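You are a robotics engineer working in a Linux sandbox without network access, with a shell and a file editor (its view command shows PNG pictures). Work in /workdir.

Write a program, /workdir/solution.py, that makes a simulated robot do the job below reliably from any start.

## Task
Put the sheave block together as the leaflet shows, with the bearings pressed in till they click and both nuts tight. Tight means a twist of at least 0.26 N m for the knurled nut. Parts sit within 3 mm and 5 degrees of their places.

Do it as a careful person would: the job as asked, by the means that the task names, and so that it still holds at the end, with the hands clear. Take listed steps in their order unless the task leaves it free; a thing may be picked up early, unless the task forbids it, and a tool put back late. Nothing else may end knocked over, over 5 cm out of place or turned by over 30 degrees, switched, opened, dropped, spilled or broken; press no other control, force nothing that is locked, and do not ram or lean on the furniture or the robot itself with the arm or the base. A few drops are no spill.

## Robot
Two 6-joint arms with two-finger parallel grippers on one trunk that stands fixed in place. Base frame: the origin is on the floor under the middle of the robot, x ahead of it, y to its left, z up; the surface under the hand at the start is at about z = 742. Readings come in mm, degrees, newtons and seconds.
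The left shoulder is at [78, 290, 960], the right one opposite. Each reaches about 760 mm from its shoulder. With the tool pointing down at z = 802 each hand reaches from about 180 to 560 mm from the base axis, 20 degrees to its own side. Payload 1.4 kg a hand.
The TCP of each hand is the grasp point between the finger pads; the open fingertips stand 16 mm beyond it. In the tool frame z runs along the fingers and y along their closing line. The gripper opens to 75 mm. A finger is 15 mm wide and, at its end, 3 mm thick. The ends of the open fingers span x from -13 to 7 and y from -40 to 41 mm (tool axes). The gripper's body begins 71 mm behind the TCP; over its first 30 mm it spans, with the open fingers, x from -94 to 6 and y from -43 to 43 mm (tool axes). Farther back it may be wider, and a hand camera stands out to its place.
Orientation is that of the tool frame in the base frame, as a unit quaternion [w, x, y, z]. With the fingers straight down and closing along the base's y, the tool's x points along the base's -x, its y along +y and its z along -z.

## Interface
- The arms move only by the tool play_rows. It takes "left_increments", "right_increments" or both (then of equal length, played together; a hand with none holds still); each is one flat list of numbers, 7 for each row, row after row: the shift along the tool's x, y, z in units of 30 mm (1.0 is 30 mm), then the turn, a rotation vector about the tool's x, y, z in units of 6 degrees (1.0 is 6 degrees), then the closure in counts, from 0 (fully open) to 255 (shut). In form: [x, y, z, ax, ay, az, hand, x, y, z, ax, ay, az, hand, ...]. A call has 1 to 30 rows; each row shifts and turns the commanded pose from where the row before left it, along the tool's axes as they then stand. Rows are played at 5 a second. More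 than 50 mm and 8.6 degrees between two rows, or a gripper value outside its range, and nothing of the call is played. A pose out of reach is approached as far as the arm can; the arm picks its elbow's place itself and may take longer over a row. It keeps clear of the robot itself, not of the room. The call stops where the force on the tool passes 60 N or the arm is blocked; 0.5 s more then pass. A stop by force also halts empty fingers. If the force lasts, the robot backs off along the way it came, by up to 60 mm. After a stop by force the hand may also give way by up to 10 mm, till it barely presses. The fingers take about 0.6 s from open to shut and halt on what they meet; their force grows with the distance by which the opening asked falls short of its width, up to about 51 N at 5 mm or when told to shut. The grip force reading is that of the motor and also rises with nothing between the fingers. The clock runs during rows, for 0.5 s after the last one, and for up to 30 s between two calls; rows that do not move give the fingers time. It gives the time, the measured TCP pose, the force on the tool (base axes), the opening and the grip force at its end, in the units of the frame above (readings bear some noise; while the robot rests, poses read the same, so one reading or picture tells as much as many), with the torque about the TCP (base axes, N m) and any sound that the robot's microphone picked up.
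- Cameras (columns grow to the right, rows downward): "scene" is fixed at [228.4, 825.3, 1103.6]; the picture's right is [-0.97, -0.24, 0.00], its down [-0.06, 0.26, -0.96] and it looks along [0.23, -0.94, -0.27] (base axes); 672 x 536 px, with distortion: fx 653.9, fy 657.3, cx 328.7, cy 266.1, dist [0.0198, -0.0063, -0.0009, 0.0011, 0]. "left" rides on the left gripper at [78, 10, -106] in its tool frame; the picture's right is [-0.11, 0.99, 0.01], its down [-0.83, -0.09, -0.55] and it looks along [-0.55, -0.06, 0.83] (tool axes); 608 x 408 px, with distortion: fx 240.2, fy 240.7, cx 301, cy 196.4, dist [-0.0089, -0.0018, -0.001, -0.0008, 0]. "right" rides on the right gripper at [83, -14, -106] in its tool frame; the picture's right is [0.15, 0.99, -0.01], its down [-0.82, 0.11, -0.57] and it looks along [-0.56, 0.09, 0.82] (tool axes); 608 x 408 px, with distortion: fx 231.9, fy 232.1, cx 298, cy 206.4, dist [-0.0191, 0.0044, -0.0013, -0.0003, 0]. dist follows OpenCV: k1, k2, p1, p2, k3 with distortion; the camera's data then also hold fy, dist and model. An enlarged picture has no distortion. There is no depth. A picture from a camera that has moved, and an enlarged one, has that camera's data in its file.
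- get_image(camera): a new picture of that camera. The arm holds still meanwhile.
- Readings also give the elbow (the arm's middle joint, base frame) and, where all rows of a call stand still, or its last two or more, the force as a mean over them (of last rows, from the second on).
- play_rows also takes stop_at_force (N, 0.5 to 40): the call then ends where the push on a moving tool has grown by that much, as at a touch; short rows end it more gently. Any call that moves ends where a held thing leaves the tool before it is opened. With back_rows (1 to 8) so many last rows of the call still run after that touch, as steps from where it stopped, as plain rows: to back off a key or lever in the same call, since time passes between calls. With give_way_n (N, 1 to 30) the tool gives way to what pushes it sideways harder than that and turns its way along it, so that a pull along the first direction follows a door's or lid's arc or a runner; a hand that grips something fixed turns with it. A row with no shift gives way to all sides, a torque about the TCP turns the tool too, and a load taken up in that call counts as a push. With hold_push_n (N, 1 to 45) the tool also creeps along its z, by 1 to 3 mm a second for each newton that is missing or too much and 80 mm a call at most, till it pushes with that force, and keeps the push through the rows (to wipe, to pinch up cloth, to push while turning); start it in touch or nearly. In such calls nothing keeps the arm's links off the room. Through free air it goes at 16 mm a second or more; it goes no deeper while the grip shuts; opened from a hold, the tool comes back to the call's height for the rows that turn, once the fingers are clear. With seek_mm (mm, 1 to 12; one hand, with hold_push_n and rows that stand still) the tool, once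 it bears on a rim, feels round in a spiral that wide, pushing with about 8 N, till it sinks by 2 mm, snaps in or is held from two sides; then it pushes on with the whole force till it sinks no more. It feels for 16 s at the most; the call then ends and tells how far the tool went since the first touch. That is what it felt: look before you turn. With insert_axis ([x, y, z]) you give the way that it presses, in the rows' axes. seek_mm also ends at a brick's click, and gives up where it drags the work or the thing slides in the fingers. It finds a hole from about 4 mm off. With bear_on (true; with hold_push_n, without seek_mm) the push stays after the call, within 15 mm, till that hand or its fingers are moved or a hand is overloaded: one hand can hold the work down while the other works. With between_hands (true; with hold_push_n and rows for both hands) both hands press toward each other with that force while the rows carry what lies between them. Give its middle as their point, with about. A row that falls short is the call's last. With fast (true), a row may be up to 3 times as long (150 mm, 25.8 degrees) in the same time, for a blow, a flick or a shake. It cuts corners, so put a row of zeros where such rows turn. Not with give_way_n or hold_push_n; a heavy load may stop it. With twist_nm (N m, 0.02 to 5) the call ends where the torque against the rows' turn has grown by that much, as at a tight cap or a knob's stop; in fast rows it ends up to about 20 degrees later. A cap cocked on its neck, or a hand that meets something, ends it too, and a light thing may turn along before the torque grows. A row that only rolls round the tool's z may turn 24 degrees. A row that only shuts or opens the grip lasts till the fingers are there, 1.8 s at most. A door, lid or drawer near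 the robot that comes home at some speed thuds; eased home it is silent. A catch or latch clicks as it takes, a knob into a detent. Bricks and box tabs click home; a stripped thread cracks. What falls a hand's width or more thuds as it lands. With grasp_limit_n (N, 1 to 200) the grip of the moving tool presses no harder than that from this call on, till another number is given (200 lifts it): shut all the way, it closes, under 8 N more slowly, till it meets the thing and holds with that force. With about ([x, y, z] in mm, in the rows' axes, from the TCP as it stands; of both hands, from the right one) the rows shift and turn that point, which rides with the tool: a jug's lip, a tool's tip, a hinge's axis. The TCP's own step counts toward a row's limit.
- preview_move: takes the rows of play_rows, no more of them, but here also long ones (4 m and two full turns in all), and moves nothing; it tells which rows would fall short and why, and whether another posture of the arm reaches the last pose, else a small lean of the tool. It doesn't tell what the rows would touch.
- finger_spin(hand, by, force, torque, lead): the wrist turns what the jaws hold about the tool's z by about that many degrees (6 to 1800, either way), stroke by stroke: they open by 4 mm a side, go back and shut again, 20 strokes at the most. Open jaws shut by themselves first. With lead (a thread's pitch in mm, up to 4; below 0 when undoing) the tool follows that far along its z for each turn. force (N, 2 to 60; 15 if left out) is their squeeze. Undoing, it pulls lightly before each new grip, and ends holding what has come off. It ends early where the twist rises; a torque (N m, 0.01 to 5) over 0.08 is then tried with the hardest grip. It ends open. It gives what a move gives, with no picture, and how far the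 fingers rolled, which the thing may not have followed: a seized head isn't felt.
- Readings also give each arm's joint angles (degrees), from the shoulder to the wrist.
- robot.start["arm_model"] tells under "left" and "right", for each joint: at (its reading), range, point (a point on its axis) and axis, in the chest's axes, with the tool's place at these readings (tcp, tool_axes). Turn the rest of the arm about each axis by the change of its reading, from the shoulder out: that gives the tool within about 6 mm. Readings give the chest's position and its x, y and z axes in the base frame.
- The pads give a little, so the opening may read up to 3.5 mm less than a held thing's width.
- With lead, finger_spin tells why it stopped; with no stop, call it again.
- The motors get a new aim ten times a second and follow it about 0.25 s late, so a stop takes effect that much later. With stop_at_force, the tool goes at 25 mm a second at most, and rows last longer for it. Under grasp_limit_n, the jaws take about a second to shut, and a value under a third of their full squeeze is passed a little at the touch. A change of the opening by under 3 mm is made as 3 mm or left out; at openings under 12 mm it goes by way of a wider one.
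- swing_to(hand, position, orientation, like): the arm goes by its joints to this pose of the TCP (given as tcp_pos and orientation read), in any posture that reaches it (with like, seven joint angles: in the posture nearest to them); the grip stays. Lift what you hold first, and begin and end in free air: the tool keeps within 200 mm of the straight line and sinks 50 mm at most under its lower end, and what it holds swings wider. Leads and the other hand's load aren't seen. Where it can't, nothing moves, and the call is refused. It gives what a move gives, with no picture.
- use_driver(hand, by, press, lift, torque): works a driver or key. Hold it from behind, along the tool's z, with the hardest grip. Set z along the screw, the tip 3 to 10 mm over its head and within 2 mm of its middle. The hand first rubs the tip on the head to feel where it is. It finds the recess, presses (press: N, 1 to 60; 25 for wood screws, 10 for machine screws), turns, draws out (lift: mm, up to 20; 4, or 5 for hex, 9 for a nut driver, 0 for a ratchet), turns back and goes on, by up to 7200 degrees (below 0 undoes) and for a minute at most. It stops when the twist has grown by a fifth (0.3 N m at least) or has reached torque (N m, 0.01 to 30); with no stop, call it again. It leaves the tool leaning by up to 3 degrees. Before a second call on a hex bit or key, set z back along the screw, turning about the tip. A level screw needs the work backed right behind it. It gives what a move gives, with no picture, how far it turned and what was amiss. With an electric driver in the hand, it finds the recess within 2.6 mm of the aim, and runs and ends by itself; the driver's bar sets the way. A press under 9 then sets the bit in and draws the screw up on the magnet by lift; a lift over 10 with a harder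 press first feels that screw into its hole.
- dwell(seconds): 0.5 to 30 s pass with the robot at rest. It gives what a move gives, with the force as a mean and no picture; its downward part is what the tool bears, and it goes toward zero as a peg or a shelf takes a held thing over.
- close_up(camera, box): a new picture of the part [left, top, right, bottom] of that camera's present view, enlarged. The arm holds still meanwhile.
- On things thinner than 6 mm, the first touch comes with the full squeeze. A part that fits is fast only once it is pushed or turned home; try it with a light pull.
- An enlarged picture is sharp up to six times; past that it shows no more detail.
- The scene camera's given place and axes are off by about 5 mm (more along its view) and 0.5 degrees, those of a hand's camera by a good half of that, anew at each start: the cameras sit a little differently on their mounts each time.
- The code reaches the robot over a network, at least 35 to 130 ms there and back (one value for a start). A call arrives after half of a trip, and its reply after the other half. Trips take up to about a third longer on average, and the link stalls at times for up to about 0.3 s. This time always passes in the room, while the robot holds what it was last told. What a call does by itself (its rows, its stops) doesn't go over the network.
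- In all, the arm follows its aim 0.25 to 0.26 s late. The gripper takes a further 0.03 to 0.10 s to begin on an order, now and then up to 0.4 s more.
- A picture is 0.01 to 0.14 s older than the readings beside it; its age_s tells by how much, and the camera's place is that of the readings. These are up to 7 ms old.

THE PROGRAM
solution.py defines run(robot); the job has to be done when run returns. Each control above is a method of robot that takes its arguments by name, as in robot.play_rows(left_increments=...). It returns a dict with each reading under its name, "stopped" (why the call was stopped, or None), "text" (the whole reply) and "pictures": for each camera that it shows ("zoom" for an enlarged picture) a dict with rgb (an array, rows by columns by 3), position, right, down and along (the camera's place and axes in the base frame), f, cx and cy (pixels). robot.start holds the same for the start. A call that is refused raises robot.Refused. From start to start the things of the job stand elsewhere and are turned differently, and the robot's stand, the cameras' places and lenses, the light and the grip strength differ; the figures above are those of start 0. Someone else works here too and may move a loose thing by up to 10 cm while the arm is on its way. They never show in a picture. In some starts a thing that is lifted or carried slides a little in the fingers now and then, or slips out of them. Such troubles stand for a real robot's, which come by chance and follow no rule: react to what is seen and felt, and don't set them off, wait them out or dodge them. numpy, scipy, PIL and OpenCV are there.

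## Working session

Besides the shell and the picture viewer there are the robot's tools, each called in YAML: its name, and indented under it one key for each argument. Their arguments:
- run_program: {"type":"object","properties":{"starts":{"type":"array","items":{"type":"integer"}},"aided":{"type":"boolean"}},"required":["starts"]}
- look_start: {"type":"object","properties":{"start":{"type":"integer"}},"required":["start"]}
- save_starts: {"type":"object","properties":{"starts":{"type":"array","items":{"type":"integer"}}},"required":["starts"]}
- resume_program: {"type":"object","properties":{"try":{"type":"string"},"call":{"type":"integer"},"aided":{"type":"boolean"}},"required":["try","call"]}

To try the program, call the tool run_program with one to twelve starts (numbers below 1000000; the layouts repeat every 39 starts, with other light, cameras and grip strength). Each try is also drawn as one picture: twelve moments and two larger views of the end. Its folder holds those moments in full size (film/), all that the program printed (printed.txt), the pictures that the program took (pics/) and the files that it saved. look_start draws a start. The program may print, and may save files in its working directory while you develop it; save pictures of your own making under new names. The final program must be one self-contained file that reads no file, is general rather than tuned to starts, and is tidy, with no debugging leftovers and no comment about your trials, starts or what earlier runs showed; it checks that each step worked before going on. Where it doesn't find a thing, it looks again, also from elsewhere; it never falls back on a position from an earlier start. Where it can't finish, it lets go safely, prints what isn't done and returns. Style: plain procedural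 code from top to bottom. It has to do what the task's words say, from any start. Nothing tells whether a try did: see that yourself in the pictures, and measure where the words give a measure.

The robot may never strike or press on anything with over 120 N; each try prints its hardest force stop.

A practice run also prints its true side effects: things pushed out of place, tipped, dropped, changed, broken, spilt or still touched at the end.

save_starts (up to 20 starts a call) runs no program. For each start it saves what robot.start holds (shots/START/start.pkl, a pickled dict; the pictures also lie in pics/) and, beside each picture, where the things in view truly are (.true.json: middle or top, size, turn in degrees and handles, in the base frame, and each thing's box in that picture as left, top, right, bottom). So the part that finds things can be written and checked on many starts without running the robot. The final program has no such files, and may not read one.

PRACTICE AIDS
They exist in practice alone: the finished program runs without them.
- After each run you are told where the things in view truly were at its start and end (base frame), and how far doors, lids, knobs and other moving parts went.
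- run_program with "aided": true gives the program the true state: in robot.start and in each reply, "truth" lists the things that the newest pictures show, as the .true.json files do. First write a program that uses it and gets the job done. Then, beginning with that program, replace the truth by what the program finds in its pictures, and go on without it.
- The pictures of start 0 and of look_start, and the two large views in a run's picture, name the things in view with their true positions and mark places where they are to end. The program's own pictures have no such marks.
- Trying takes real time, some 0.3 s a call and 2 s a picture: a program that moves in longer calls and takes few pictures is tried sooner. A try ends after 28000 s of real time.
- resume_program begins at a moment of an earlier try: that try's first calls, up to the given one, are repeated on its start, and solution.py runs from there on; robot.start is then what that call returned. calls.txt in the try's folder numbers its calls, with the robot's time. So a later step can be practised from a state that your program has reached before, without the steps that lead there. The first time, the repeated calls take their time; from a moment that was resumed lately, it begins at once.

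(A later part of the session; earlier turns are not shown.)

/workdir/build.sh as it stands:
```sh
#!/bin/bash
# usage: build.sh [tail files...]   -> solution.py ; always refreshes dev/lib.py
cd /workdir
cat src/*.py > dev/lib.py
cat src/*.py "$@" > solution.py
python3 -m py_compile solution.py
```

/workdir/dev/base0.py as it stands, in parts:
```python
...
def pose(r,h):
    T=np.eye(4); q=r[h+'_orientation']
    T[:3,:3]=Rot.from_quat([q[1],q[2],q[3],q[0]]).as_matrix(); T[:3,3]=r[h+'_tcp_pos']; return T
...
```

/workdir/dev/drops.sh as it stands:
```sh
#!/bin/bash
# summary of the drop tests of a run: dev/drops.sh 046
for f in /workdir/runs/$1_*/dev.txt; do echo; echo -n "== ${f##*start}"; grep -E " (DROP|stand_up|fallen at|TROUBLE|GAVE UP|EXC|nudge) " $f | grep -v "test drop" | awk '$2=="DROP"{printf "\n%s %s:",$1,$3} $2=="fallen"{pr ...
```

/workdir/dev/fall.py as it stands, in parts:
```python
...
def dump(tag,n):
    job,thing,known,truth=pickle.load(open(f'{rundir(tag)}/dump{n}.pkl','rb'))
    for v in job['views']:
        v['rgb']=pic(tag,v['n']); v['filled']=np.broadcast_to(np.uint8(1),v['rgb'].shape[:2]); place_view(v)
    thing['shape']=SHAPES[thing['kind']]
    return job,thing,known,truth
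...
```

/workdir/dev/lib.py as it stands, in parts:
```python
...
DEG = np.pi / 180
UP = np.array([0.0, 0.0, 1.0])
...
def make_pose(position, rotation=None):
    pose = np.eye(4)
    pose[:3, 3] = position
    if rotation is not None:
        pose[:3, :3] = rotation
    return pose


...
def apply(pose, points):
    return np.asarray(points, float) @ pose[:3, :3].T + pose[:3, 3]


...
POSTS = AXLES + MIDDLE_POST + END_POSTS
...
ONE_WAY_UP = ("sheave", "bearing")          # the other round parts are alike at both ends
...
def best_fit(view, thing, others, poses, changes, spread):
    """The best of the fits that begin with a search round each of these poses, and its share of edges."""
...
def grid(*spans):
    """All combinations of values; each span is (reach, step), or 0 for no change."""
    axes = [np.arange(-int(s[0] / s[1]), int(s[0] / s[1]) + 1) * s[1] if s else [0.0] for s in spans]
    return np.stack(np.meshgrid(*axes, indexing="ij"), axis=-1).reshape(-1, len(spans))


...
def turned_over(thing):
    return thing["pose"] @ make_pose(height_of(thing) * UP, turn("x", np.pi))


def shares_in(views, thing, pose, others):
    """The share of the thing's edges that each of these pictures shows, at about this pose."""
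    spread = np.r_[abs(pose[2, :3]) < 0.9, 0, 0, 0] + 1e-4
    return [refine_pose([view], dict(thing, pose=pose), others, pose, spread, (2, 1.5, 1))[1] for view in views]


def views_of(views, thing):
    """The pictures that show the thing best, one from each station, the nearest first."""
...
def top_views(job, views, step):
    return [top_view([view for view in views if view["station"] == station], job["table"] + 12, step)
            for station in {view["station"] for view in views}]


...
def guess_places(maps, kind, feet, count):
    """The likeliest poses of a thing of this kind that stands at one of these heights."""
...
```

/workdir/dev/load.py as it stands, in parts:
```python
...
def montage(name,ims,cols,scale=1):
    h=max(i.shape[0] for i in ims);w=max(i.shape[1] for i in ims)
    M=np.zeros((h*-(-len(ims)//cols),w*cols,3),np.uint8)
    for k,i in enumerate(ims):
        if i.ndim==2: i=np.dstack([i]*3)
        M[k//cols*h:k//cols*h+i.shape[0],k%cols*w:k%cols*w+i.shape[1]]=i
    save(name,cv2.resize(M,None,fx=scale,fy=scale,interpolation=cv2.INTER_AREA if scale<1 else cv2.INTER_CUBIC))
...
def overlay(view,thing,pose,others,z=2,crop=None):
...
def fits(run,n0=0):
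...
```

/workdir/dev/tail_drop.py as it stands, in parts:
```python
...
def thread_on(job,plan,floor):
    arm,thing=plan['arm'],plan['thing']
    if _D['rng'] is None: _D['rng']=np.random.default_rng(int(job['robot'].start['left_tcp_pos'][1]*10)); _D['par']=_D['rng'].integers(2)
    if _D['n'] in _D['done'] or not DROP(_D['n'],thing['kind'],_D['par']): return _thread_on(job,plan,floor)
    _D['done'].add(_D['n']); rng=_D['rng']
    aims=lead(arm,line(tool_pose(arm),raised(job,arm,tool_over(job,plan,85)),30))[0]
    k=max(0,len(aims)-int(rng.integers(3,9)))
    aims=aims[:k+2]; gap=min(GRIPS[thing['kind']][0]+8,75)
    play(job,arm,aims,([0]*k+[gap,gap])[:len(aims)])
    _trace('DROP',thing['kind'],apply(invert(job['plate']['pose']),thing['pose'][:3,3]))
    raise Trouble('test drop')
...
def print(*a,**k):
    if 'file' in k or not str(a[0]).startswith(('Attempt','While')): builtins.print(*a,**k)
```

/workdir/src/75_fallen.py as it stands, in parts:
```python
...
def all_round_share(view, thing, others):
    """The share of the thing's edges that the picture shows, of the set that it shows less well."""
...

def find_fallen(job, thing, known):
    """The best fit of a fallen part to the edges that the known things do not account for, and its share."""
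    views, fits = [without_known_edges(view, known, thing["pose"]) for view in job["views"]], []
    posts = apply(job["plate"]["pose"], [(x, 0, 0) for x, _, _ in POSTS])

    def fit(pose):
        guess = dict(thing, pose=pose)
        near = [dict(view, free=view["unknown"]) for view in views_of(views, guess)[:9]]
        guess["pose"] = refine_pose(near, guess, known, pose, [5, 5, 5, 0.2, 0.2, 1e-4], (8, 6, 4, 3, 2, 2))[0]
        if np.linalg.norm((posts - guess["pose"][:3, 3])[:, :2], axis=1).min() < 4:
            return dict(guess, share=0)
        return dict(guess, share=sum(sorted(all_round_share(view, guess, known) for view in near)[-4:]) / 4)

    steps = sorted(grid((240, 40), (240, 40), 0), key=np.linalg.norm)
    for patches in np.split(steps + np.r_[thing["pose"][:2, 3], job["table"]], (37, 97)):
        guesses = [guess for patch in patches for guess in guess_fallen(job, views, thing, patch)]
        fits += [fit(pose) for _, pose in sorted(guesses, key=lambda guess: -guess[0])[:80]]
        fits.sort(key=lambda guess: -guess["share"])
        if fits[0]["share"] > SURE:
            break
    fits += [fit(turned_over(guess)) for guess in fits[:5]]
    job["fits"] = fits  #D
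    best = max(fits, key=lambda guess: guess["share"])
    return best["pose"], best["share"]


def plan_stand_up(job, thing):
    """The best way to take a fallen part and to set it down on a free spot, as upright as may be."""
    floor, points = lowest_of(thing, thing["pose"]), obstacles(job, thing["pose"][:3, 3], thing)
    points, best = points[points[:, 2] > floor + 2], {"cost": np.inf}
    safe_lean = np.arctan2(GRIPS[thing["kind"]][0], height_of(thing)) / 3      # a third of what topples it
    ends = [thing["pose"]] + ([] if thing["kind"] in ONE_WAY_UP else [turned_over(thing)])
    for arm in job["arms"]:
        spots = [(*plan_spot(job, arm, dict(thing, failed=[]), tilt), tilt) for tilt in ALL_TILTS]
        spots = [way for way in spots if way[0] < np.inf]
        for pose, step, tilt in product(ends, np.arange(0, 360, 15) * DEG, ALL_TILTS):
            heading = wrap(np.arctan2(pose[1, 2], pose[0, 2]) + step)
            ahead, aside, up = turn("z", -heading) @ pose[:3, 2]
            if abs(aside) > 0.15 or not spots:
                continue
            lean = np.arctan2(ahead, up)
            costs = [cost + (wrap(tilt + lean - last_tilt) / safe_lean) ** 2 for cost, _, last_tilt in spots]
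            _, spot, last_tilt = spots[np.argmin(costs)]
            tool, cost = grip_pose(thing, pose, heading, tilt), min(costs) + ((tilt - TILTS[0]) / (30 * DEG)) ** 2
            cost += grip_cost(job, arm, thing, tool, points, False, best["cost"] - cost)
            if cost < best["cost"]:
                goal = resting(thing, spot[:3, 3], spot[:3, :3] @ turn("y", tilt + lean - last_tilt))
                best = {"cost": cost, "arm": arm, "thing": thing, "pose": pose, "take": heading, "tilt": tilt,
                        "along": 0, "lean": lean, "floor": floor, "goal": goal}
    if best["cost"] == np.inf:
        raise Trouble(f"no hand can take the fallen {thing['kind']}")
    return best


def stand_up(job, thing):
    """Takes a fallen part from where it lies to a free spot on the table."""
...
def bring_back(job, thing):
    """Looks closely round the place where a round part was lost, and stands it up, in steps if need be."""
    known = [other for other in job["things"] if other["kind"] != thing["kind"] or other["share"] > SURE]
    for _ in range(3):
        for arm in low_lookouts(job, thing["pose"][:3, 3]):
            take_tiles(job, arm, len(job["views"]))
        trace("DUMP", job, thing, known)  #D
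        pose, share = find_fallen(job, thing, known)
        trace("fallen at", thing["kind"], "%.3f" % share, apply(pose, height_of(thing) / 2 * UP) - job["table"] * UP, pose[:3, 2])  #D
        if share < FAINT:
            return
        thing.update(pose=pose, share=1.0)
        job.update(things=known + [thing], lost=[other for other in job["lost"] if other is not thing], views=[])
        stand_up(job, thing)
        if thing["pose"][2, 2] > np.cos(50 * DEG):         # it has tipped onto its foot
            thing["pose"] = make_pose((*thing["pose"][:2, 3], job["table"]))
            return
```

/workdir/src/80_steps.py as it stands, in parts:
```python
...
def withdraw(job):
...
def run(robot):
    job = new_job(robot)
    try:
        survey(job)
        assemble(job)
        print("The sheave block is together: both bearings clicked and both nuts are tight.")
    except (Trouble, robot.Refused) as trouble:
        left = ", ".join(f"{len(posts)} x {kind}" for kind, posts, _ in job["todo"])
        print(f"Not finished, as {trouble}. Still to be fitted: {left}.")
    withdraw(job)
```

run_program:
  starts: [1021,1013,1018,1012,1019,1022]
  aided: true

```text
start 1021: the program ran to its end; ended at 1498 s after 1296 calls; force stops 0; side effects: none; picture: runs/051_start1021/film.png
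truly, at the start (base frame, mm): pulley wall plate middle [528.0, -78.0, 769.0], turned -103.0 degrees; cover plate middle [381.0, -153.0, 747.0], turned 93.0 degrees; steel pillar middle [461.0, 96.0, 756.0], turned 38.0 degrees; brass spacer middle [469.0, 58.0, 738.0], turned -138.0 degrees; brass spacer middle [363.0, -450.0, 738.0], turned -178.0 degrees; pulley sheave middle [573.0, -279.0, 742.0], turned 168.0 degrees; keeper roller middle [388.0, 266.0, 755.0], turned -38.0 degrees; thick washer middle [549.0, 218.0, 750.0], turned -85.0 degrees; brass spacer middle [471.0, 240.0, 738.0], turned 56.0 degrees; brass spacer middle [596.0, -102.0, 738.0], turned 109.0 degrees; pulley sheave middle [406.0, -349.0, 742.0], turned -58.0 degrees; keeper roller middle [416.0, 117.0, 755.0], turned -78.0 degrees; thick washer middle [544.0, 154.0, 750.0], turned -91.0 degrees; flanged bearing middle [539.0, -325.0, 741.0], turned 173.0 degrees; knurled nut middle [491.0, -449.0, 740.0], turned -157.0 degrees; flanged bearing middle [445.0, 6.0, 741.0], turned -40.0 degrees
truly, at the end (base frame, mm): pulley wall plate middle [503.0, -100.0, 769.0], turned -99.0 degrees; cover plate middle [503.0, -100.0, 786.0], turned 81.0 degrees; steel pillar middle [503.0, -100.0, 762.0], turned 12.0 degrees; brass spacer middle [511.0, -47.0, 744.0], turned 171.0 degrees; brass spacer middle [495.0, -154.0, 779.0], turned -92.0 degrees; pulley sheave middle [511.0, -47.0, 758.0], turned -128.0 degrees; keeper roller middle [517.0, -7.0, 761.0], turned -66.0 degrees; thick washer middle [495.0, -154.0, 790.0], turned -106.0 degrees; brass spacer middle [511.0, -46.0, 779.0], turned -41.0 degrees; brass spacer middle [494.0, -153.0, 744.0], turned 110.0 degrees; pulley sheave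 middle [495.0, -153.0, 758.0], turned -4.0 degrees; keeper roller middle [488.0, -193.0, 761.0], turned -112.0 degrees; thick washer middle [511.0, -46.0, 790.0], turned -4.0 degrees; knurled nut middle [511.0, -47.0, 806.0], turned -109.0 degrees; flanged bearing middle [495.0, -153.0, 766.0], turned -37.0 degrees; leaflet middle [552.0, 587.0, 866.0], turned 80.0 degrees
The sheave block is together: both bearings clicked and both nuts are tight.

start 1013: the program ran to its end; ended at 1619 s after 1419 calls; force stops 0; side effects: none; picture: runs/051_start1013/film.png
truly, at the start (base frame, mm): pulley wall plate middle [559.0, -13.0, 775.0], turned -97.0 degrees; cover plate middle [455.0, -3.0, 753.0], turned 94.0 degrees; steel pillar middle [450.0, 213.0, 761.0], turned -106.0 degrees; brass spacer middle [554.0, 198.0, 744.0], turned 76.0 degrees; brass spacer middle [464.0, -169.0, 744.0], turned -86.0 degrees; pulley sheave middle [624.0, -165.0, 748.0], turned -73.0 degrees; keeper roller middle [557.0, 296.0, 769.0], turned 129.0 degrees; thick washer middle [542.0, 354.0, 756.0], turned -82.0 degrees; brass spacer middle [466.0, -226.0, 744.0], turned 165.0 degrees; brass spacer middle [625.0, 193.0, 744.0], turned 89.0 degrees; pulley sheave middle [654.0, -330.0, 748.0], turned -56.0 degrees; keeper roller middle [404.0, 139.0, 761.0], turned -89.0 degrees; thick washer middle [518.0, 303.0, 756.0], turned 98.0 degrees; flanged bearing middle [654.0, -27.0, 747.0], turned 151.0 degrees; knurled nut middle [654.0, 120.0, 746.0], turned -53.0 degrees; flanged bearing middle [526.0, -216.0, 747.0], turned -129.0 degrees
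truly, at the end (base frame, mm): pulley wall plate middle [559.0, -12.0, 775.0], turned -97.0 degrees; cover plate middle [455.0, -3.0, 753.0], turned 94.0 degrees; steel pillar middle [450.0, 213.0, 761.0], turned -106.0 degrees; brass spacer middle [566.0, 41.0, 750.0], turned -2.0 degrees; brass spacer middle [464.0, -169.0, 744.0], turned -86.0 degrees; pulley sheave middle [552.0, -66.0, 764.0], turned 23.0 degrees; keeper roller middle [557.0, 296.0, 769.0], turned 129.0 degrees; thick washer middle [542.0, 354.0, 756.0], turned -82.0 degrees; brass spacer middle [625.0, 193.0, 744.0], turned 89.0 degrees; pulley sheave middle [584.0, 11.0, 774.0], turned -88.0 degrees; keeper roller middle [404.0, 139.0, 761.0], turned -89.0 degrees; thick washer middle [518.0, 303.0, 756.0], turned 98.0 degrees; flanged bearing middle [654.0, -27.0, 747.0], turned 151.0 degrees; knurled nut middle [654.0, 120.0, 746.0], turned -53.0 degrees; flanged bearing middle [526.0, -216.0, 747.0], turned -129.0 degrees; knurled nut middle [502.0, 183.0, 746.0], turned 53.0 degrees
Not finished, as a sheave could not be fitted in 5 attempts. Still to be fitted: 1 x sheave, 2 x bearing, 2 x spacer, 1 x pillar, 2 x roller, 1 x cover, 2 x washer, 2 x nut.

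start 1018: the program ran to its end; ended at 176 s after 167 calls; force stops 0; side effects: tp high1 is still touched; picture: runs/051_start1018/film.png
truly, at the start (base frame, mm): pulley wall plate middle [448.0, -403.0, 773.0], turned -70.0 degrees; cover plate middle [323.0, -405.0, 751.0], turned 92.0 degrees; steel pillar middle [259.0, -359.0, 760.0], turned -1.0 degrees; brass spacer middle [411.0, 40.0, 742.0], turned -83.0 degrees; brass spacer middle [455.0, -575.0, 742.0], turned 108.0 degrees; pulley sheave middle [425.0, -824.0, 746.0], turned 169.0 degrees; keeper roller middle [365.0, -216.0, 759.0], turned -58.0 degrees; thick washer middle [457.0, -107.0, 754.0], turned -111.0 degrees; brass spacer middle [374.0, -594.0, 742.0], turned 94.0 degrees; brass spacer middle [509.0, -369.0, 742.0], turned 149.0 degrees; pulley sheave middle [456.0, -632.0, 746.0], turned 174.0 degrees; keeper roller middle [429.0, -262.0, 759.0], turned 165.0 degrees; thick washer middle [438.0, -160.0, 754.0], turned 84.0 degrees; flanged bearing middle [323.0, -251.0, 745.0], turned 36.0 degrees; knurled nut middle [335.0, -767.0, 744.0], turned 114.0 degrees; flanged bearing middle [409.0, -580.0, 745.0], turned 75.0 degrees
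truly, at the end (base frame, mm): pulley wall plate middle [448.0, -403.0, 773.0], turned -70.0 degrees; cover plate middle [323.0, -405.0, 751.0], turned 92.0 degrees; steel pillar middle [259.0, -359.0, 760.0], turned -1.0 degrees; brass spacer middle [411.0, 40.0, 742.0], turned -83.0 degrees; brass spacer middle [455.0, -575.0, 742.0], turned 108.0 degrees; pulley sheave middle [425.0, -824.0, 746.0], turned 169.0 degrees; keeper roller middle [365.0, -216.0, 759.0], turned -58.0 degrees; thick washer middle [457.0, -107.0, 754.0], turned -111.0 degrees; brass spacer middle [374.0, -594.0, 742.0], turned 94.0 degrees; brass spacer middle [507.0, -369.0, 827.0], turned 149.0 degrees; pulley sheave middle [456.0, -632.0, 746.0], turned 174.0 degrees; keeper roller middle [429.0, -262.0, 759.0], turned 165.0 degrees; thick washer middle [438.0, -160.0, 754.0], turned 84.0 degrees; flanged bearing middle [323.0, -251.0, 745.0], turned 36.0 degrees; flanged bearing middle [409.0, -580.0, 745.0], turned 75.0 degrees; knurled nut middle [385.0, -653.0, 744.0], turned 154.0 degrees
ValueError('expected non-negative integer')

start 1012: the program ran to its end; ended at 3040 s after 2759 calls; force stops 0; side effects: none; picture: runs/051_start1012/film.png
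truly, at the start (base frame, mm): pulley wall plate middle [453.0, -71.0, 778.0], turned -95.0 degrees; cover plate middle [359.0, -64.0, 755.0], turned 81.0 degrees; steel pillar middle [368.0, 347.0, 764.0], turned 166.0 degrees; brass spacer middle [338.0, -250.0, 746.0], turned 19.0 degrees; brass spacer middle [279.0, -236.0, 746.0], turned -26.0 degrees; pulley sheave middle [425.0, 108.0, 750.0], turned -133.0 degrees; keeper roller middle [365.0, 113.0, 764.0], turned 73.0 degrees; thick washer middle [493.0, 290.0, 759.0], turned 106.0 degrees; brass spacer middle [447.0, -287.0, 746.0], turned -81.0 degrees; brass spacer middle [278.0, 200.0, 746.0], turned 133.0 degrees; pulley sheave middle [269.0, -176.0, 750.0], turned -161.0 degrees; keeper roller middle [546.0, 252.0, 772.0], turned 74.0 degrees; thick washer middle [485.0, 234.0, 759.0], turned -93.0 degrees; flanged bearing middle [259.0, -37.0, 749.0], turned 7.0 degrees; knurled nut middle [463.0, -375.0, 748.0], turned -176.0 degrees; flanged bearing middle [310.0, 141.0, 749.0], turned 111.0 degrees
truly, at the end (base frame, mm): 
The sheave block is together: both bearings clicked and both nuts are tight.

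start 1019: the program ran to its end; ended at 2831 s after 2490 calls; force stops 0; side effects: tp roller1 on the floor; picture: runs/051_start1019/film.png
truly, at the start (base frame, mm): pulley wall plate middle [576.0, -39.0, 777.0], turned -99.0 degrees; cover plate middle [440.0, 7.0, 755.0], turned 101.0 degrees; steel pillar middle [388.0, 335.0, 764.0], turned -77.0 degrees; brass spacer middle [521.0, 142.0, 746.0], turned 89.0 degrees; brass spacer middle [511.0, -314.0, 746.0], turned -15.0 degrees; pulley sheave middle [507.0, -380.0, 750.0], turned -46.0 degrees; keeper roller middle [509.0, 43.0, 763.0], turned -12.0 degrees; thick washer middle [548.0, 334.0, 758.0], turned -115.0 degrees; brass spacer middle [632.0, 117.0, 746.0], turned -39.0 degrees; brass spacer middle [405.0, 169.0, 746.0], turned -3.0 degrees; pulley sheave middle [568.0, -250.0, 750.0], turned -59.0 degrees; keeper roller middle [378.0, 120.0, 763.0], turned 126.0 degrees; thick washer middle [524.0, 276.0, 758.0], turned -111.0 degrees; flanged bearing middle [466.0, 194.0, 749.0], turned 165.0 degrees; knurled nut middle [560.0, 105.0, 748.0], turned 123.0 degrees; flanged bearing middle [487.0, -261.0, 749.0], turned 143.0 degrees
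truly, at the end (base frame, mm): pulley wall plate middle [554.0, -64.0, 777.0], turned -94.0 degrees; cover plate middle [554.0, -64.0, 794.0], turned 86.0 degrees; steel pillar middle [554.0, -64.0, 770.0], turned -60.0 degrees; brass spacer middle [558.0, -10.0, 752.0], turned 88.0 degrees; pulley sheave middle [550.0, -118.0, 766.0], turned 114.0 degrees; keeper roller middle [561.0, 29.0, 769.0], turned -10.0 degrees; thick washer middle [550.0, -118.0, 798.0], turned -146.0 degrees; brass spacer middle [550.0, -118.0, 787.0], turned -8.0 degrees; pulley sheave middle [558.0, -11.0, 766.0], turned -81.0 degrees; keeper roller middle [336.0, -629.0, 7.0], turned -128.0 degrees; thick washer middle [558.0, -10.0, 798.0], turned -130.0 degrees; flanged bearing middle [558.0, -11.0, 774.0], turned 160.0 degrees; knurled nut middle [558.0, -11.0, 814.0], turned 113.0 degrees; knurled nut middle [550.0, -118.0, 814.0], turned 48.0 degrees
The sheave block is together: both bearings clicked and both nuts are tight.

start 1022: the program ran to its end; ended at 2786 s after 2360 calls; force stops 0; side effects: none; picture: runs/051_start1022/film.png
truly, at the start (base frame, mm): pulley wall plate middle [502.0, 99.0, 780.0], turned -75.0 degrees; cover plate middle [343.0, 8.0, 758.0], turned 96.0 degrees; steel pillar middle [386.0, 175.0, 766.0], turned -75.0 degrees; brass spacer middle [424.0, 9.0, 749.0], turned 96.0 degrees; brass spacer middle [331.0, -122.0, 749.0], turned -56.0 degrees; pulley sheave middle [375.0, -277.0, 753.0], turned 82.0 degrees; keeper roller middle [353.0, 230.0, 766.0], turned -95.0 degrees; thick washer middle [422.0, 337.0, 761.0], turned -33.0 degrees; brass spacer middle [414.0, -348.0, 749.0], turned -164.0 degrees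; brass spacer middle [285.0, 151.0, 749.0], turned -137.0 degrees; pulley sheave middle [403.0, -164.0, 753.0], turned -62.0 degrees; keeper roller middle [331.0, 348.0, 766.0], turned 72.0 degrees; thick washer middle [448.0, 279.0, 761.0], turned -59.0 degrees; flanged bearing middle [343.0, 405.0, 752.0], turned 158.0 degrees; knurled nut middle [292.0, -60.0, 751.0], turned 26.0 degrees; flanged bearing middle [413.0, -62.0, 752.0], turned 114.0 degrees
truly, at the end (base frame, mm): pulley wall plate middle [502.0, 99.0, 780.0], turned -75.0 degrees; cover plate middle [502.0, 99.0, 797.0], turned 105.0 degrees; steel pillar middle [502.0, 99.0, 772.0], turned -79.0 degrees; brass spacer middle [488.0, 151.0, 755.0], turned 105.0 degrees; brass spacer middle [487.0, 151.0, 790.0], turned -79.0 degrees; pulley sheave middle [517.0, 47.0, 769.0], turned -172.0 degrees; keeper roller middle [527.0, 9.0, 772.0], turned -112.0 degrees; thick washer middle [488.0, 151.0, 801.0], turned -28.0 degrees; brass spacer middle [517.0, 47.0, 790.0], turned -91.0 degrees; brass spacer middle [516.0, 47.0, 755.0], turned -82.0 degrees; pulley sheave middle [488.0, 151.0, 769.0], turned -66.0 degrees; keeper roller middle [477.0, 190.0, 772.0], turned 77.0 degrees; thick washer middle [516.0, 47.0, 800.0], turned 11.0 degrees; knurled nut middle [488.0, 151.0, 817.0], turned 64.0 degrees; flanged bearing middle [517.0, 47.0, 777.0], turned 97.0 degrees; knurled nut middle [516.0, 47.0, 817.0], turned -78.0 degrees
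The sheave block is together: both bearings clicked and both nuts are tight.
```

```bash
cd /workdir; dev/drops.sh 051; grep -h " DUMP " runs/051_start101[239]/dev.txt runs/051_start1022/dev.txt | sed -E 's/array//g; s/ +/ /g; s/\.[0-9]+//g' | awk '!s[substr($0,index($0,"DUMP"))]++' | cut -c1-130
```

```text
== 1012/dev.txt
245 spacer:
404 sheave: seen sheave 0.80; [624 no hand can take the fallen sheave] seen sheave 0.81; up; seen sheave 0.76; up;
983 sheave: seen sheave 0.81; up;
1277 bearing:
1400 spacer: seen spacer 0.86; up;
1668 pillar:
1753 roller: seen roller 0.70; up; [1980 the left arm stopped: out of reach] seen roller 0.62; up;
2344 washer: seen washer 0.88; up; [2582 the washer is not where it was]
2684 nut:
== 1013/dev.txt
153 spacer:
240 sheave: seen sheave 0.84; up;
512 sheave: seen sheave 0.85; [740 no hand can take the fallen sheave] seen sheave 0.79; [976 no hand can take the fallen sheave] seen sheave 0.77; [1204 no hand can take the fallen sheave] seen sheave 0.82; [1416 no hand can take the fallen sheave] [1416 GAVE UP sheave]
== 1018/dev.txt [167 EXC Traceback (most recent call last):]
== 1019/dev.txt
151 spacer:
249 sheave: seen sheave 0.81; up; seen sheave 0.57; up;
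579 sheave: seen sheave 0.86; up;
894 bearing:
1023 spacer:
1129 pillar:
1217 roller: seen roller 0.51; [1453 no hand can take the fallen roller] seen roller 0.50; [1640 no hand can take the fallen roller] seen roller 0.53; [1827 no hand can take the fallen roller] seen roller 0.51; [2022 no hand can take the fallen roller] [2022 GAVE UP roller]
2112 washer: seen washer 0.90; up;
2415 nut:
== 1021/dev.txt
146 spacer:
258 sheave:
343 sheave: seen sheave 0.82; up;
627 bearing:
753 spacer:
857 pillar:
964 roller:
1076 washer: [1160 the fingers closed to 8.6 mm on the washer]
1203 nut:
== 1022/dev.txt [126 the spacer is not where it was] seen spacer 0.84; [342 no hand can take the fallen spacer]
427 spacer:
514 sheave: seen sheave 0.81; up; seen spacer 0.80; up;
878 sheave: seen sheave 0.82; up; seen bearing 0.83; up;
1292 bearing: seen bearing 0.37; [1520 no loose bearing is to be seen] seen bearing 0.56; up;
1831 spacer:
1917 pillar:
2003 roller:
2172 washer:
2278 nut:
624 DUMP sheave [448 -42] [([393, 9], ([ 2, 44])), ([269, -176], ([-0, 17]))]
844 DUMP sheave [403 4 ] [([393, 9], ([ 2, 44])), ([269, -176], ([-0, 17]))]
934 DUMP sheave [ 343 -262] [([345, -268], ([-0, 17])), ([269, -176], ([-0, 17]))]
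1195 DUMP sheave [ 359 -111] [([450, -124], ([15, 33])), ([304, -144], ([-3, 37]))]
1620 DUMP spacer [458 -31 ] [([434, -81], ([ 5, 15])), ([449, -124], ([40, 50])), ([458, -17], ([ 5, 15])), ([449, -124], ([ 5, 15
1973 DUMP roller [429 -86] [([446, -57], ([ 3, 21]))]
2201 DUMP roller [378 -3] [([446, -57], ([ 3, 21]))]
2557 DUMP washer [461 -67. ] [([462, 5], ([54, 61])), ([457, -17], ([54, 58]))]
468 DUMP sheave [560 -69] [([577, -95], ([ 6, 24]))]
740 DUMP sheave [574 29] [([552, -66], ([16, 34])), ([584, 11], ([-4, 75]))]
976 DUMP sheave [579 9] [([552, -66], ([16, 34])), ([584, 11], ([-4, 75]))]
1204 DUMP sheave [579 9 ] [([552, -66], ([16, 34])), ([584, 11], ([-4, 75]))]
1416 DUMP sheave [579 8] [([552, -66], ([16, 34])), ([584, 11], ([-4, 75]))]
477 DUMP sheave [569 -97] [([541, -198], ([-1, 16])), ([568, -250], ([-1, 16]))]
532 DUMP sheave [ 514 -320 ] [([512, -316], ([-8, 63])), ([568, -250], ([-1, 16]))]
807 DUMP sheave [588 -13] [([566, -93], ([14, 32])), ([626, 25], ([ 4, 22]))]
1453 DUMP roller [473 -32] [([509, 43], ([-1, 43]))]
1640 DUMP roller [727 141] [([509, 43], ([-1, 43]))]
1827 DUMP roller [721 99] [([509, 43], ([-1, 43]))]
2022 DUMP roller [711 143] [([509, 43], ([-1, 43]))]
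2349 DUMP washer [552 -88] [([546, -40], ([53, 56])), ([558, -11], ([53, 56]))]
342 DUMP spacer [414 3] [([426, 96], ([ 0, 10])), ([331, -122], ([ 0, 10])), ([285, 151], ([ 0, 10]))]
734 DUMP sheave [452 30] []
830 DUMP spacer [380 -63] []
1106 DUMP sheave [488 -6] [([491, -28], ([-0, 27])), ([488, 151], ([16, 34]))]
1203 DUMP bearing [403 -67] [([414, -62], ([ 0, 16]))]
1520 DUMP bearing [496 15] [([488, 151], ([25, 41])), ([526, -27], ([-6, 29]))]
```

```bash
cd /workdir; grep -E " (found|fallen at) " runs/051_start1022/dev.txt | sed -E 's/ +/ /g' | cut -c1-150 | head -14; cat > /tmp/e1.py <<'E'
import sys,time; sys.path.insert(0,'dev')
from fall import *
ims=[]
job,thing,known,truth=dump('051_1022',342)
print([(k['kind'][:2],k['pose'][:2,3].round().tolist(),round(float(k['share']),2)) for k in job['things'] if k['kind'] in('spacer','bearing','plate','cover')])
p=np.array([426,96,job['table']+5]); job['views']=job['views'][:108]
vs=views_of(job['views'],{'pose':make_pose(p)})[:6]
for v in vs: ims.append(overlay(v,thing,make_pose(p-5*UP),known,2,240))
montage('b',ims,6)
fine=top_views(job,job['views'],1.2)
for kind in ('spacer','bearing'):
    feet=job['table']+np.add.outer([0,8],grid((4,2.7*1.2))).ravel()
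    print(kind,[g['pose'][:2,3].round().astype(int).tolist() for g in guess_places(fine,kind,feet,24)])
E
python3 /tmp/e1.py
```

```text
88 found pl76 bo87 co81 sh81 sh75 pi79 ro87 ro84 nu90 nu86 be84 be82 wa77 wa76 sp84 sp80 sp76 sp75 []
178 found pl77 bo86 co81 sh81 sh76 pi79 ro90 ro89 nu85 nu63 be84 be83 wa77 wa75 sp80 sp79 sp79 sp56 ['spacer']
260 found pl65 bo87 co80 sh78 sh58 pi69 ro92 ro75 nu78 nu60 be89 be55 wa84 wa70 sp64 sp57 sp56 sp51 ['sheave', 'nut', 'bearing', 'spacer']
342 fallen at spacer 0.845 [418.26 90.48 5.63] [0.01 0.01 1. ]
394 found pl76 bo81 co79 sh81 sh74 pi82 ro87 ro65 nu90 nu88 be81 be80 wa76 wa70 sp84 sp80 sp77 sp74 []
479 found pl75 bo84 co81 sh80 sh74 pi79 ro86 ro78 nu89 nu84 be85 be80 wa77 wa73 sp76 sp74 sp73 []
566 found pl76 bo86 co80 sh81 sh74 pi79 ro90 ro89 nu83 nu54 be84 be76 wa78 wa78 sp77 sp73 ['nut']
648 found pl64 bo87 co73 sh68 sh60 pi70 ro92 ro77 nu79 nu50 be81 be55 wa86 wa72 sp53 ['sheave', 'nut', 'bearing', 'spacer']
734 fallen at sheave 0.807 [435.02 -33.47 10.68] [ 0.01 -0.02 1. ]
830 fallen at spacer 0.795 [380.02 -63.02 6.72] [0.02 0.02 1. ]
930 found pl73 bo82 co81 sh57 pi82 ro87 ro77 nu90 nu87 be80 be79 wa78 wa71 sp76 sp75 ['sheave']
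1020 found pl56 bo84 co65 pi68 ro93 ro76 nu73 nu70 be88 wa83 wa81 sp74 sp62 ['plate', 'sheave', 'bearing']
1106 fallen at sheave 0.824 [482.2 -34.96 13.12] [-0.01 -0.16 0.99]
1203 fallen at bearing 0.830 [402.34 -67.95 10.49] [0.06 0.06 1. ]
[('pl', [494.0, 93.0], 0.65), ('co', [333.0, 3.0], 0.8), ('be', [338.0, 401.0], 0.89), ('be', [403.0, -68.0], 0.55), ('sp', [278.0, 146.0], 0.64), ('sp', [417.0, 91.0], 0.57), ('sp', [320.0, -127.0], 0.56), ('sp', [399.0, -355.0], 0.51)]
spacer [[319, -127], [277, 148], [417, 91], [338, 402], [404, -68], [399, -354], [360, -283], [440, 272], [417, 335], [391, -170], [300, 68], [399, 325], [333, 4], [327, 58], [490, 275], [444, 174], [633, 776], [423, 270], [344, 223], [338, -49], [494, 91], [452, 367], [324, 341], [546, 521]]
bearing [[338, 402], [404, -68], [319, -127], [361, -283], [417, 91], [277, 148], [417, 334], [441, 274], [391, -169], [400, -355], [331, -216], [301, 68], [280, -65], [399, 326], [333, 4], [328, 58], [441, 175], [342, -91], [324, 97], [676, 662], [582, 179], [344, 224], [452, 241], [339, -50]]
```

View /workdir/v/b.png

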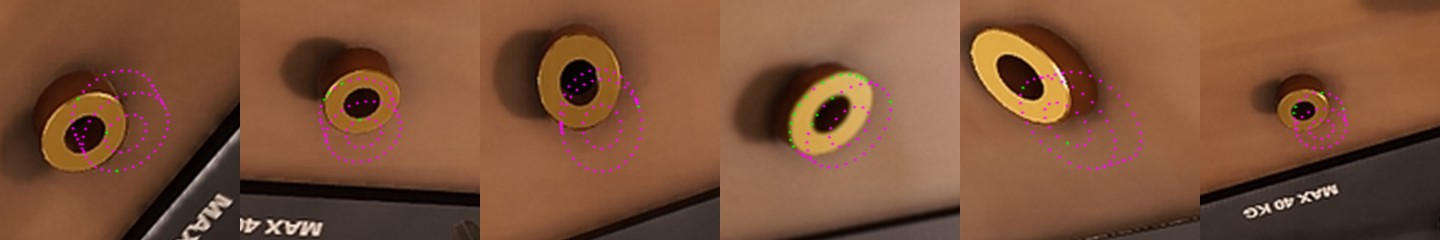

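```bash
cd /workdir; cat src/20_pics.py | sed -n 18,63p; cat > /tmp/e1.py <<'E'
import sys,time; sys.path.insert(0,'dev')
from fall import *
job,thing,known,truth=dump('051_1022',342)
for t in job['things']:
  if t['kind'] in('bearing','sheave') and t['pose'][1,3]<0 and t['share']<.7:
    print(t['kind'],t['pose'][:3,3].round())
    for v in views_of(job['views'][:108],t)[:9]:
        p,s=best_fit(v,t,[],[t['pose']],grid((8,1),(8,1),0,0,0,0),[20,20,1e-3,1e-4,1e-4,1e-4])
        print('  ',v['station'],v['arm']['name'],int(np.linalg.norm(v['camera'][:3,3]-p[:3,3])),(p-t['pose'])[:2,3].round(1),round(s,2),np.round(shares_in([v],t,t['pose'],[]),2))
E
python3 /tmp/e1.py
```

```text
        picture = reply["pictures"]["zoom"]
    tool = read_camera(picture) @ invert(arm["mount"])
    if np.linalg.norm((tool - chain(arm, arm["q"])[0])[:3, 3]) > 0.3:      # the arm has crept on
        note_joints(arm, solve_joints(arm, tool))
    f, cx, cy = picture["f"], picture["cx"] - 0.5, picture["cy"] - 0.5
    rgb, filled = picture["rgb"], np.broadcast_to(np.uint8(1), picture["rgb"].shape[:2])
    if box is None and picture.get("dist") is not None:
        lenses = [np.array([[f, 0, cx], [0, fy, cy], [0, 0, 1]]) for fy in (picture["fy"], f)]
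        rgb, filled = (cv2.undistort(image, lenses[0], np.array(picture["dist"], float), None, lenses[1])
                       for image in (rgb, 255 * filled))
        filled //= 255
    view = {"rgb": rgb, "filled": filled, "f": f, "centre": np.array([cx, cy]),
            "arm": arm, "q": arm["q"], "play": arm["play"], "gap": arm["gap"]}
    view["n"] = getattr(job["robot"], "n", 0)  #D
    place_view(view)
    return view


def place_view(view):
    """Works out where the camera stood and which pixels the hand leaves free."""
    arm, free = view["arm"], view["filled"].copy()
    view["tool"] = true_pose(arm, view["q"], view["play"], arm["errors"])
    view["camera"] = view["tool"] @ camera_mount(arm)
    for corners in hand_hulls(view["gap"]):
        pixels = project(view, apply(view["tool"], corners))
        cv2.fillConvexPoly(free, cv2.convexHull(np.round(pixels).astype(np.int32)), 0)
    margin = 3 + 2 * int(view["f"] * arm["blur"])
    view["free"] = cv2.erode(free, np.ones((margin, margin), np.uint8))


def wide_view(arm, tool):
    """What the hand's camera would take in with the tool at this pose."""
    return dict(arm["lens"], camera=tool @ camera_mount(arm))


def zoom_on(job, arm, points, margin):
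    """An enlarged picture that holds these points with a margin (mm) round them."""
    wide = wide_view(arm, tool_pose(arm))
    points = np.atleast_2d(points)
    pixels, size = np.clip(project(wide, points), 0, wide["size"]), wide["size"]
    pad = margin * wide["f"] / np.linalg.norm(points - wide["camera"][:3, 3], axis=1).mean()
    half = size * np.clip(np.max((np.ptp(pixels, axis=0) + 2 * pad) / size), 1 / 6, 0.8) / 2
    middle = np.clip((pixels.min(axis=0) + pixels.max(axis=0)) / 2, half, size - half)
    return take_picture(job, arm, np.r_[middle - half, middle + half])


sheave [ 389. -170.  744.]
   102 left 290 [4.1 0.6] 0.66 [0.27]
   84 right 306 [ 7.8 -0.2] 0.86 [0.24]
   78 right 333 [ 0.  -0.1] 0.76 [0.76]
   48 left 387 [2.7 0.4] 0.7 [0.33]
   96 left 391 [ 4.8 -1.7] 0.71 [0.35]
   72 right 396 [-1.6  0.3] 0.78 [0.8]
   90 right 403 [-0.2  0. ] 0.85 [0.85]
   24 right 423 [1.6 0.1] 0.87 [0.87]
   18 right 453 [2.  0.2] 0.79 [0.79]
bearing [403. -68. 744.]
   102 left 261 [1.3 0.1] 0.88 [0.87]
   84 right 294 [ 5.6 -0.7] 0.87 [0.21]
   96 left 324 [ 1.8 -1.5] 0.81 [0.37]
   48 left 332 [-0.  0.] 0.88 [0.89]
   78 right 389 [-3.  -0.9] 0.76 [0.28]
   90 right 397 [-3.1 -0.3] 0.84 [0.5]
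   54 left 430 [-0.1 -1.5] 0.87 [0.86]
   18 right 447 [-0.4 -0. ] 0.83 [0.83]
   72 right 446 [-4.4 -0.2] 0.73 [0.33]
```

```bash
cd /workdir; cat > /tmp/ed.py <<'E'
import sys,re; sys.path.insert(0,'dev'); from ed2 import *
f='src/75_fallen.py'
sub(f,'''        if np.linalg.norm((posts - guess["pose"][:3, 3])[:, :2], axis=1).min() < 4:
            return dict(guess, share=0)
        return dict(guess, share=sum(sorted(all_round_share(view, guess, known) for view in near)[-4:]) / 4)
''','''        shares = sorted(all_round_share(view, guess, known) for view in near)
        return dict(guess, share=may_lie_at(job, guess["pose"][:3, 3]) * sum(shares[-4:]) / 4)
''')
sub(f,'''    posts = apply(job["plate"]["pose"], [(x, 0, 0) for x, _, _ in POSTS])
''','')
sub(f,'''def find_fallen(''','''def may_lie_at(job, place):
    """Whether a loose part may lie here; the leaflet's drawings and the parts on the posts only look like it."""
    posts = apply(job["plate"]["pose"], [(x, 0, 0) for x, _, _ in POSTS])
    return all(np.linalg.norm((points - place)[:, :2], axis=1).min(initial=99) > least
               for points, least in ((posts, 4), (job["clutter"], 9)))


def find_fallen(''')
sub(f,'''    fits += [fit(turned_over(guess)) for guess in fits[:5]]
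''','''    if thing["kind"] in ONE_WAY_UP:
        fits += [fit(turned_over(guess)) for guess in fits[:5]]
''')
sub(f,'''        thing.update(pose=pose, share=1.0)
''','''        stands = thing["share"] and pose[2, 2] > np.cos(6 * DEG) and abs(pose[2, 3] - job["table"] - thing["rest"]) < 3
        thing.update(pose=pose, share=1.0)
''')
sub(f,'''        stand_up(job, thing)
        if thing["pose"][2, 2] > np.cos(50 * DEG):         # it has tipped onto its foot
            thing["pose"] = make_pose((*thing["pose"][:2, 3], job["table"]))
''','''        if not stands:
            stand_up(job, thing)
        if thing["pose"][2, 2] > np.cos(50 * DEG):          # from such a lean it tips onto its foot
            thing["pose"] = make_pose((*thing["pose"][:2, 3], job["table"] + thing["rest"]))
''')
sub('src/80_steps.py','''Still to be fitted: {left}.")
    withdraw(job)''','''Still to be fitted: {left}.")
    finally:
        withdraw(job)''')
E
python3 /tmp/ed.py; sed -i "s/default_rng(int(job\['robot'\].start\['left_tcp_pos'\]\[1\]\*10))/default_rng(abs(int(job['robot'].start['left_tcp_pos'][1]*10)))/" dev/tail_drop.py; ./build.sh dev/tail_log.py dev/tail_drop.py; cat > /tmp/e1.py <<'E'
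import sys,time; sys.path.insert(0,'dev')
from fall import *
job,thing,known,truth=dump('051_1019',1640)
print([may_lie_at(job,np.array([x,y,750.])) for x,y in ((727,141),(721,99),(711,143),(600,100))], len(job['clutter']))
ims=[]
job,thing,known,truth=dump('051_1013',976)
vs=views_of(job['views'],thing)[:5]
for v in vs: ims.append(overlay(v,thing,thing['pose'],known,1,290))
montage('b',ims,5); print(thing['pose'].round(2))
E
python3 /tmp/e1.py
```

```text
[False, False, False, True] 4318
[[  0.02  -0.04   1.   579.44]
 [  0.     1.     0.04   9.45]
 [ -1.    -0.     0.02 773.37]
 [  0.     0.     0.     1.  ]]
```

View /workdir/v/b.png

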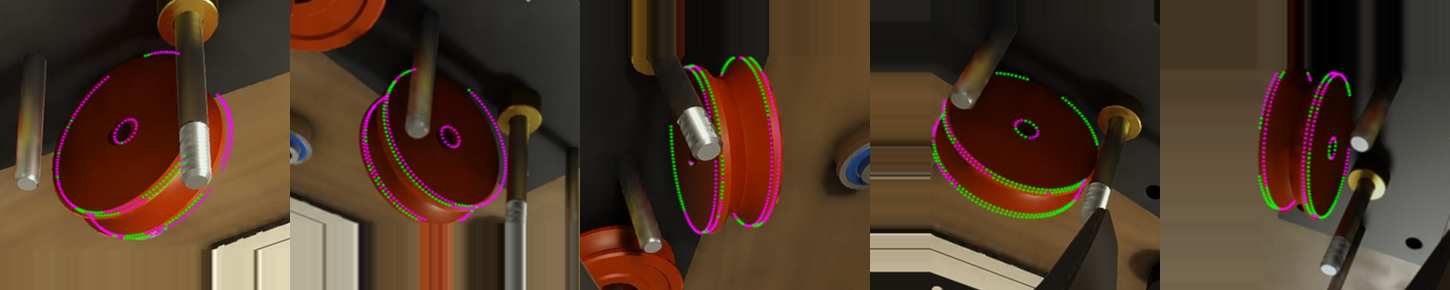

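```bash
cd /workdir; cp dev/tail_drop.py dev/tail_doubt.py; cat >> dev/tail_doubt.py <<'E'
DROP=lambda n,kind,par: n in(4,9)
_look_at,_stand_up,_UP=look_at,stand_up,set()
def look_at(job,arm,thing,reach):
    if thing['kind'] in('sheave','pillar','washer') and thing['kind'] not in _UP: return False
    return _look_at(job,arm,thing,reach)
def stand_up(job,thing):
    _UP.add(thing['kind']); _stand_up(job,thing)
E
./build.sh dev/tail_log.py dev/tail_doubt.py
```

```text
(no output)
```

run_program:
  starts: [1018,1022]
  aided: true

```text
start 1018: the program ran to its end; ended at 1491 s after 1353 calls; force stops 0; side effects: none; picture: runs/052_start1018/film.png
truly, at the start (base frame, mm): pulley wall plate middle [448.0, -403.0, 773.0], turned -70.0 degrees; cover plate middle [323.0, -405.0, 751.0], turned 92.0 degrees; steel pillar middle [259.0, -359.0, 760.0], turned -1.0 degrees; brass spacer middle [411.0, 40.0, 742.0], turned -83.0 degrees; brass spacer middle [455.0, -575.0, 742.0], turned 108.0 degrees; pulley sheave middle [425.0, -824.0, 746.0], turned 169.0 degrees; keeper roller middle [365.0, -216.0, 759.0], turned -58.0 degrees; thick washer middle [457.0, -107.0, 754.0], turned -111.0 degrees; brass spacer middle [374.0, -594.0, 742.0], turned 94.0 degrees; brass spacer middle [509.0, -369.0, 742.0], turned 149.0 degrees; pulley sheave middle [456.0, -632.0, 746.0], turned 174.0 degrees; keeper roller middle [429.0, -262.0, 759.0], turned 165.0 degrees; thick washer middle [438.0, -160.0, 754.0], turned 84.0 degrees; flanged bearing middle [323.0, -251.0, 745.0], turned 36.0 degrees; knurled nut middle [335.0, -767.0, 744.0], turned 114.0 degrees; flanged bearing middle [409.0, -580.0, 745.0], turned 75.0 degrees
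truly, at the end (base frame, mm): pulley wall plate middle [447.0, -403.0, 773.0], turned -70.0 degrees; cover plate middle [447.0, -402.0, 790.0], turned 110.0 degrees; steel pillar middle [447.0, -402.0, 766.0], turned 64.0 degrees; pulley sheave middle [466.0, -453.0, 762.0], turned -176.0 degrees; keeper roller middle [480.0, -491.0, 765.0], turned -98.0 degrees; thick washer middle [429.0, -351.0, 794.0], turned -126.0 degrees; pulley sheave middle [429.0, -352.0, 762.0], turned -173.0 degrees; keeper roller middle [415.0, -315.0, 765.0], turned 157.0 degrees; thick washer middle [466.0, -453.0, 794.0], turned 86.0 degrees; flanged bearing middle [429.0, -352.0, 770.0], turned -15.0 degrees; knurled nut middle [466.0, -453.0, 810.0], turned 153.0 degrees; flanged bearing middle [466.0, -453.0, 770.0], turned 63.0 degrees; knurled nut middle [429.0, -352.0, 810.0], turned -166.0 degrees; cover rest middle [323.0, -398.0, 743.0], turned -89.0 degrees; leaflet middle [395.0, 314.0, 870.0], turned 91.0 degrees
The sheave block is together: both bearings clicked and both nuts are tight.

start 1022: the program ran to its end; ended at 2068 s after 1730 calls; force stops 0; side effects: none; picture: runs/052_start1022/film.png
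truly, at the start (base frame, mm): pulley wall plate middle [502.0, 99.0, 780.0], turned -75.0 degrees; cover plate middle [343.0, 8.0, 758.0], turned 96.0 degrees; steel pillar middle [386.0, 175.0, 766.0], turned -75.0 degrees; brass spacer middle [424.0, 9.0, 749.0], turned 96.0 degrees; brass spacer middle [331.0, -122.0, 749.0], turned -56.0 degrees; pulley sheave middle [375.0, -277.0, 753.0], turned 82.0 degrees; keeper roller middle [353.0, 230.0, 766.0], turned -95.0 degrees; thick washer middle [422.0, 337.0, 761.0], turned -33.0 degrees; brass spacer middle [414.0, -348.0, 749.0], turned -164.0 degrees; brass spacer middle [285.0, 151.0, 749.0], turned -137.0 degrees; pulley sheave middle [403.0, -164.0, 753.0], turned -62.0 degrees; keeper roller middle [331.0, 348.0, 766.0], turned 72.0 degrees; thick washer middle [448.0, 279.0, 761.0], turned -59.0 degrees; flanged bearing middle [343.0, 405.0, 752.0], turned 158.0 degrees; knurled nut middle [292.0, -60.0, 751.0], turned 26.0 degrees; flanged bearing middle [413.0, -62.0, 752.0], turned 114.0 degrees
truly, at the end (base frame, mm): pulley wall plate middle [502.0, 97.0, 780.0], turned -75.0 degrees; cover plate middle [502.0, 97.0, 797.0], turned 105.0 degrees; steel pillar middle [502.0, 98.0, 772.0], turned -74.0 degrees; brass spacer middle [488.0, 149.0, 755.0], turned 116.0 degrees; brass spacer middle [516.0, 46.0, 755.0], turned 2.0 degrees; pulley sheave middle [517.0, 45.0, 769.0], turned -144.0 degrees; keeper roller middle [527.0, 7.0, 772.0], turned 146.0 degrees; thick washer middle [517.0, 46.0, 801.0], turned -20.0 degrees; brass spacer middle [517.0, 45.0, 790.0], turned -111.0 degrees; brass spacer middle [488.0, 150.0, 790.0], turned -91.0 degrees; pulley sheave middle [489.0, 149.0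, 769.0], turned -43.0 degrees; keeper roller middle [478.0, 188.0, 772.0], turned 77.0 degrees; thick washer middle [488.0, 149.0, 801.0], turned -46.0 degrees; knurled nut middle [488.0, 150.0, 817.0], turned 64.0 degrees; flanged bearing middle [489.0, 149.0, 777.0], turned 144.0 degrees; knurled nut middle [517.0, 45.0, 817.0], turned -88.0 degrees
The sheave block is together: both bearings clicked and both nuts are tight.
```

```bash
cd /workdir; dev/drops.sh 052
```

```text
== 1018/dev.txt [201 the sheave is not where it was] seen sheave 0.81; [351 no hand can take the fallen sheave]
509 bearing: [725 the pillar is not where it was] seen pillar 0.85; up;
946 roller: [1113 the washer is not where it was] seen washer 0.82; up;
== 1022/dev.txt [165 the sheave is not where it was] seen sheave 0.85; up; seen nut 0.90;
540 bearing: seen bearing 0.77; up; seen bearing 0.85; [907 no loose bearing is to be seen] [1044 the pillar is not where it was] seen pillar 0.83; up;
1225 roller: seen roller 0.84; up; [1540 the washer is not where it was] seen washer 0.84; up;
```

```bash
cd /workdir; awk '$1>=540 && $1<=965' runs/052_start1022/dev.txt | grep -E " (found|fallen at|DUMP|stand_up|TROUBLE|plan|seat|press) " | sed -E 's/array//g; s/ +/ /g' | cut -c1-150
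```

```text
540 TROUBLE test drop
592 found pl78 bo81 co78 pi82 ro85 ro77 nu91 nu90 be79 wa75 wa70 sp75 sp74 ['bearing']
682 found pl57 bo86 co75 pi67 ro92 ro76 nu74 nu67 be51 wa82 wa81 sp71 sp59 ['plate', 'bearing', 'spacer']
687 seat bearing share 0.19 [-0.65 0.29 0.47 -0.34 -1.1 -0. ]
769 DUMP bearing [425.68 249.83] [([370.0, 293.0], ([ 0.7, 16.7]))]
769 fallen at bearing 0.766 [364.53 288.69 8.39] [-0.02 0.01 -1. ]
769 stand_up right 26.11 [ 58.37 44. -179.62 89.62] [419.84 -2.59 756.16]
868 DUMP bearing [419.84 -2.59] [([433.0, -9.0], ([ 0.7, 16.7])), ([413.0, -62.0], ([ 0.7, 16.7]))]
868 fallen at bearing 0.847 [402.33 -67.18 10.18] [ 0.06 -0.02 1. ]
868 plan left 3.04 [ 14. -47.03 -10.19] 0
889 seat bearing share 0.81 [-0.52 -0.1 30.41 -0.04 -0.5 0. ]
896 seat bearing share 0.80 [-0.12 0.01 1.55 0. -0.1 0. ]
903 press left 14.0 12.4 [-0.42 0.23 11.84]
907 TROUBLE no loose bearing is to be seen
959 found pl77 bo83 co79 pi73 ro82 ro76 nu88 nu87 be81 wa71 wa67 sp73 sp62 []
959 plan left 3.75 [ 20. -40.78 -30.04] 0
```

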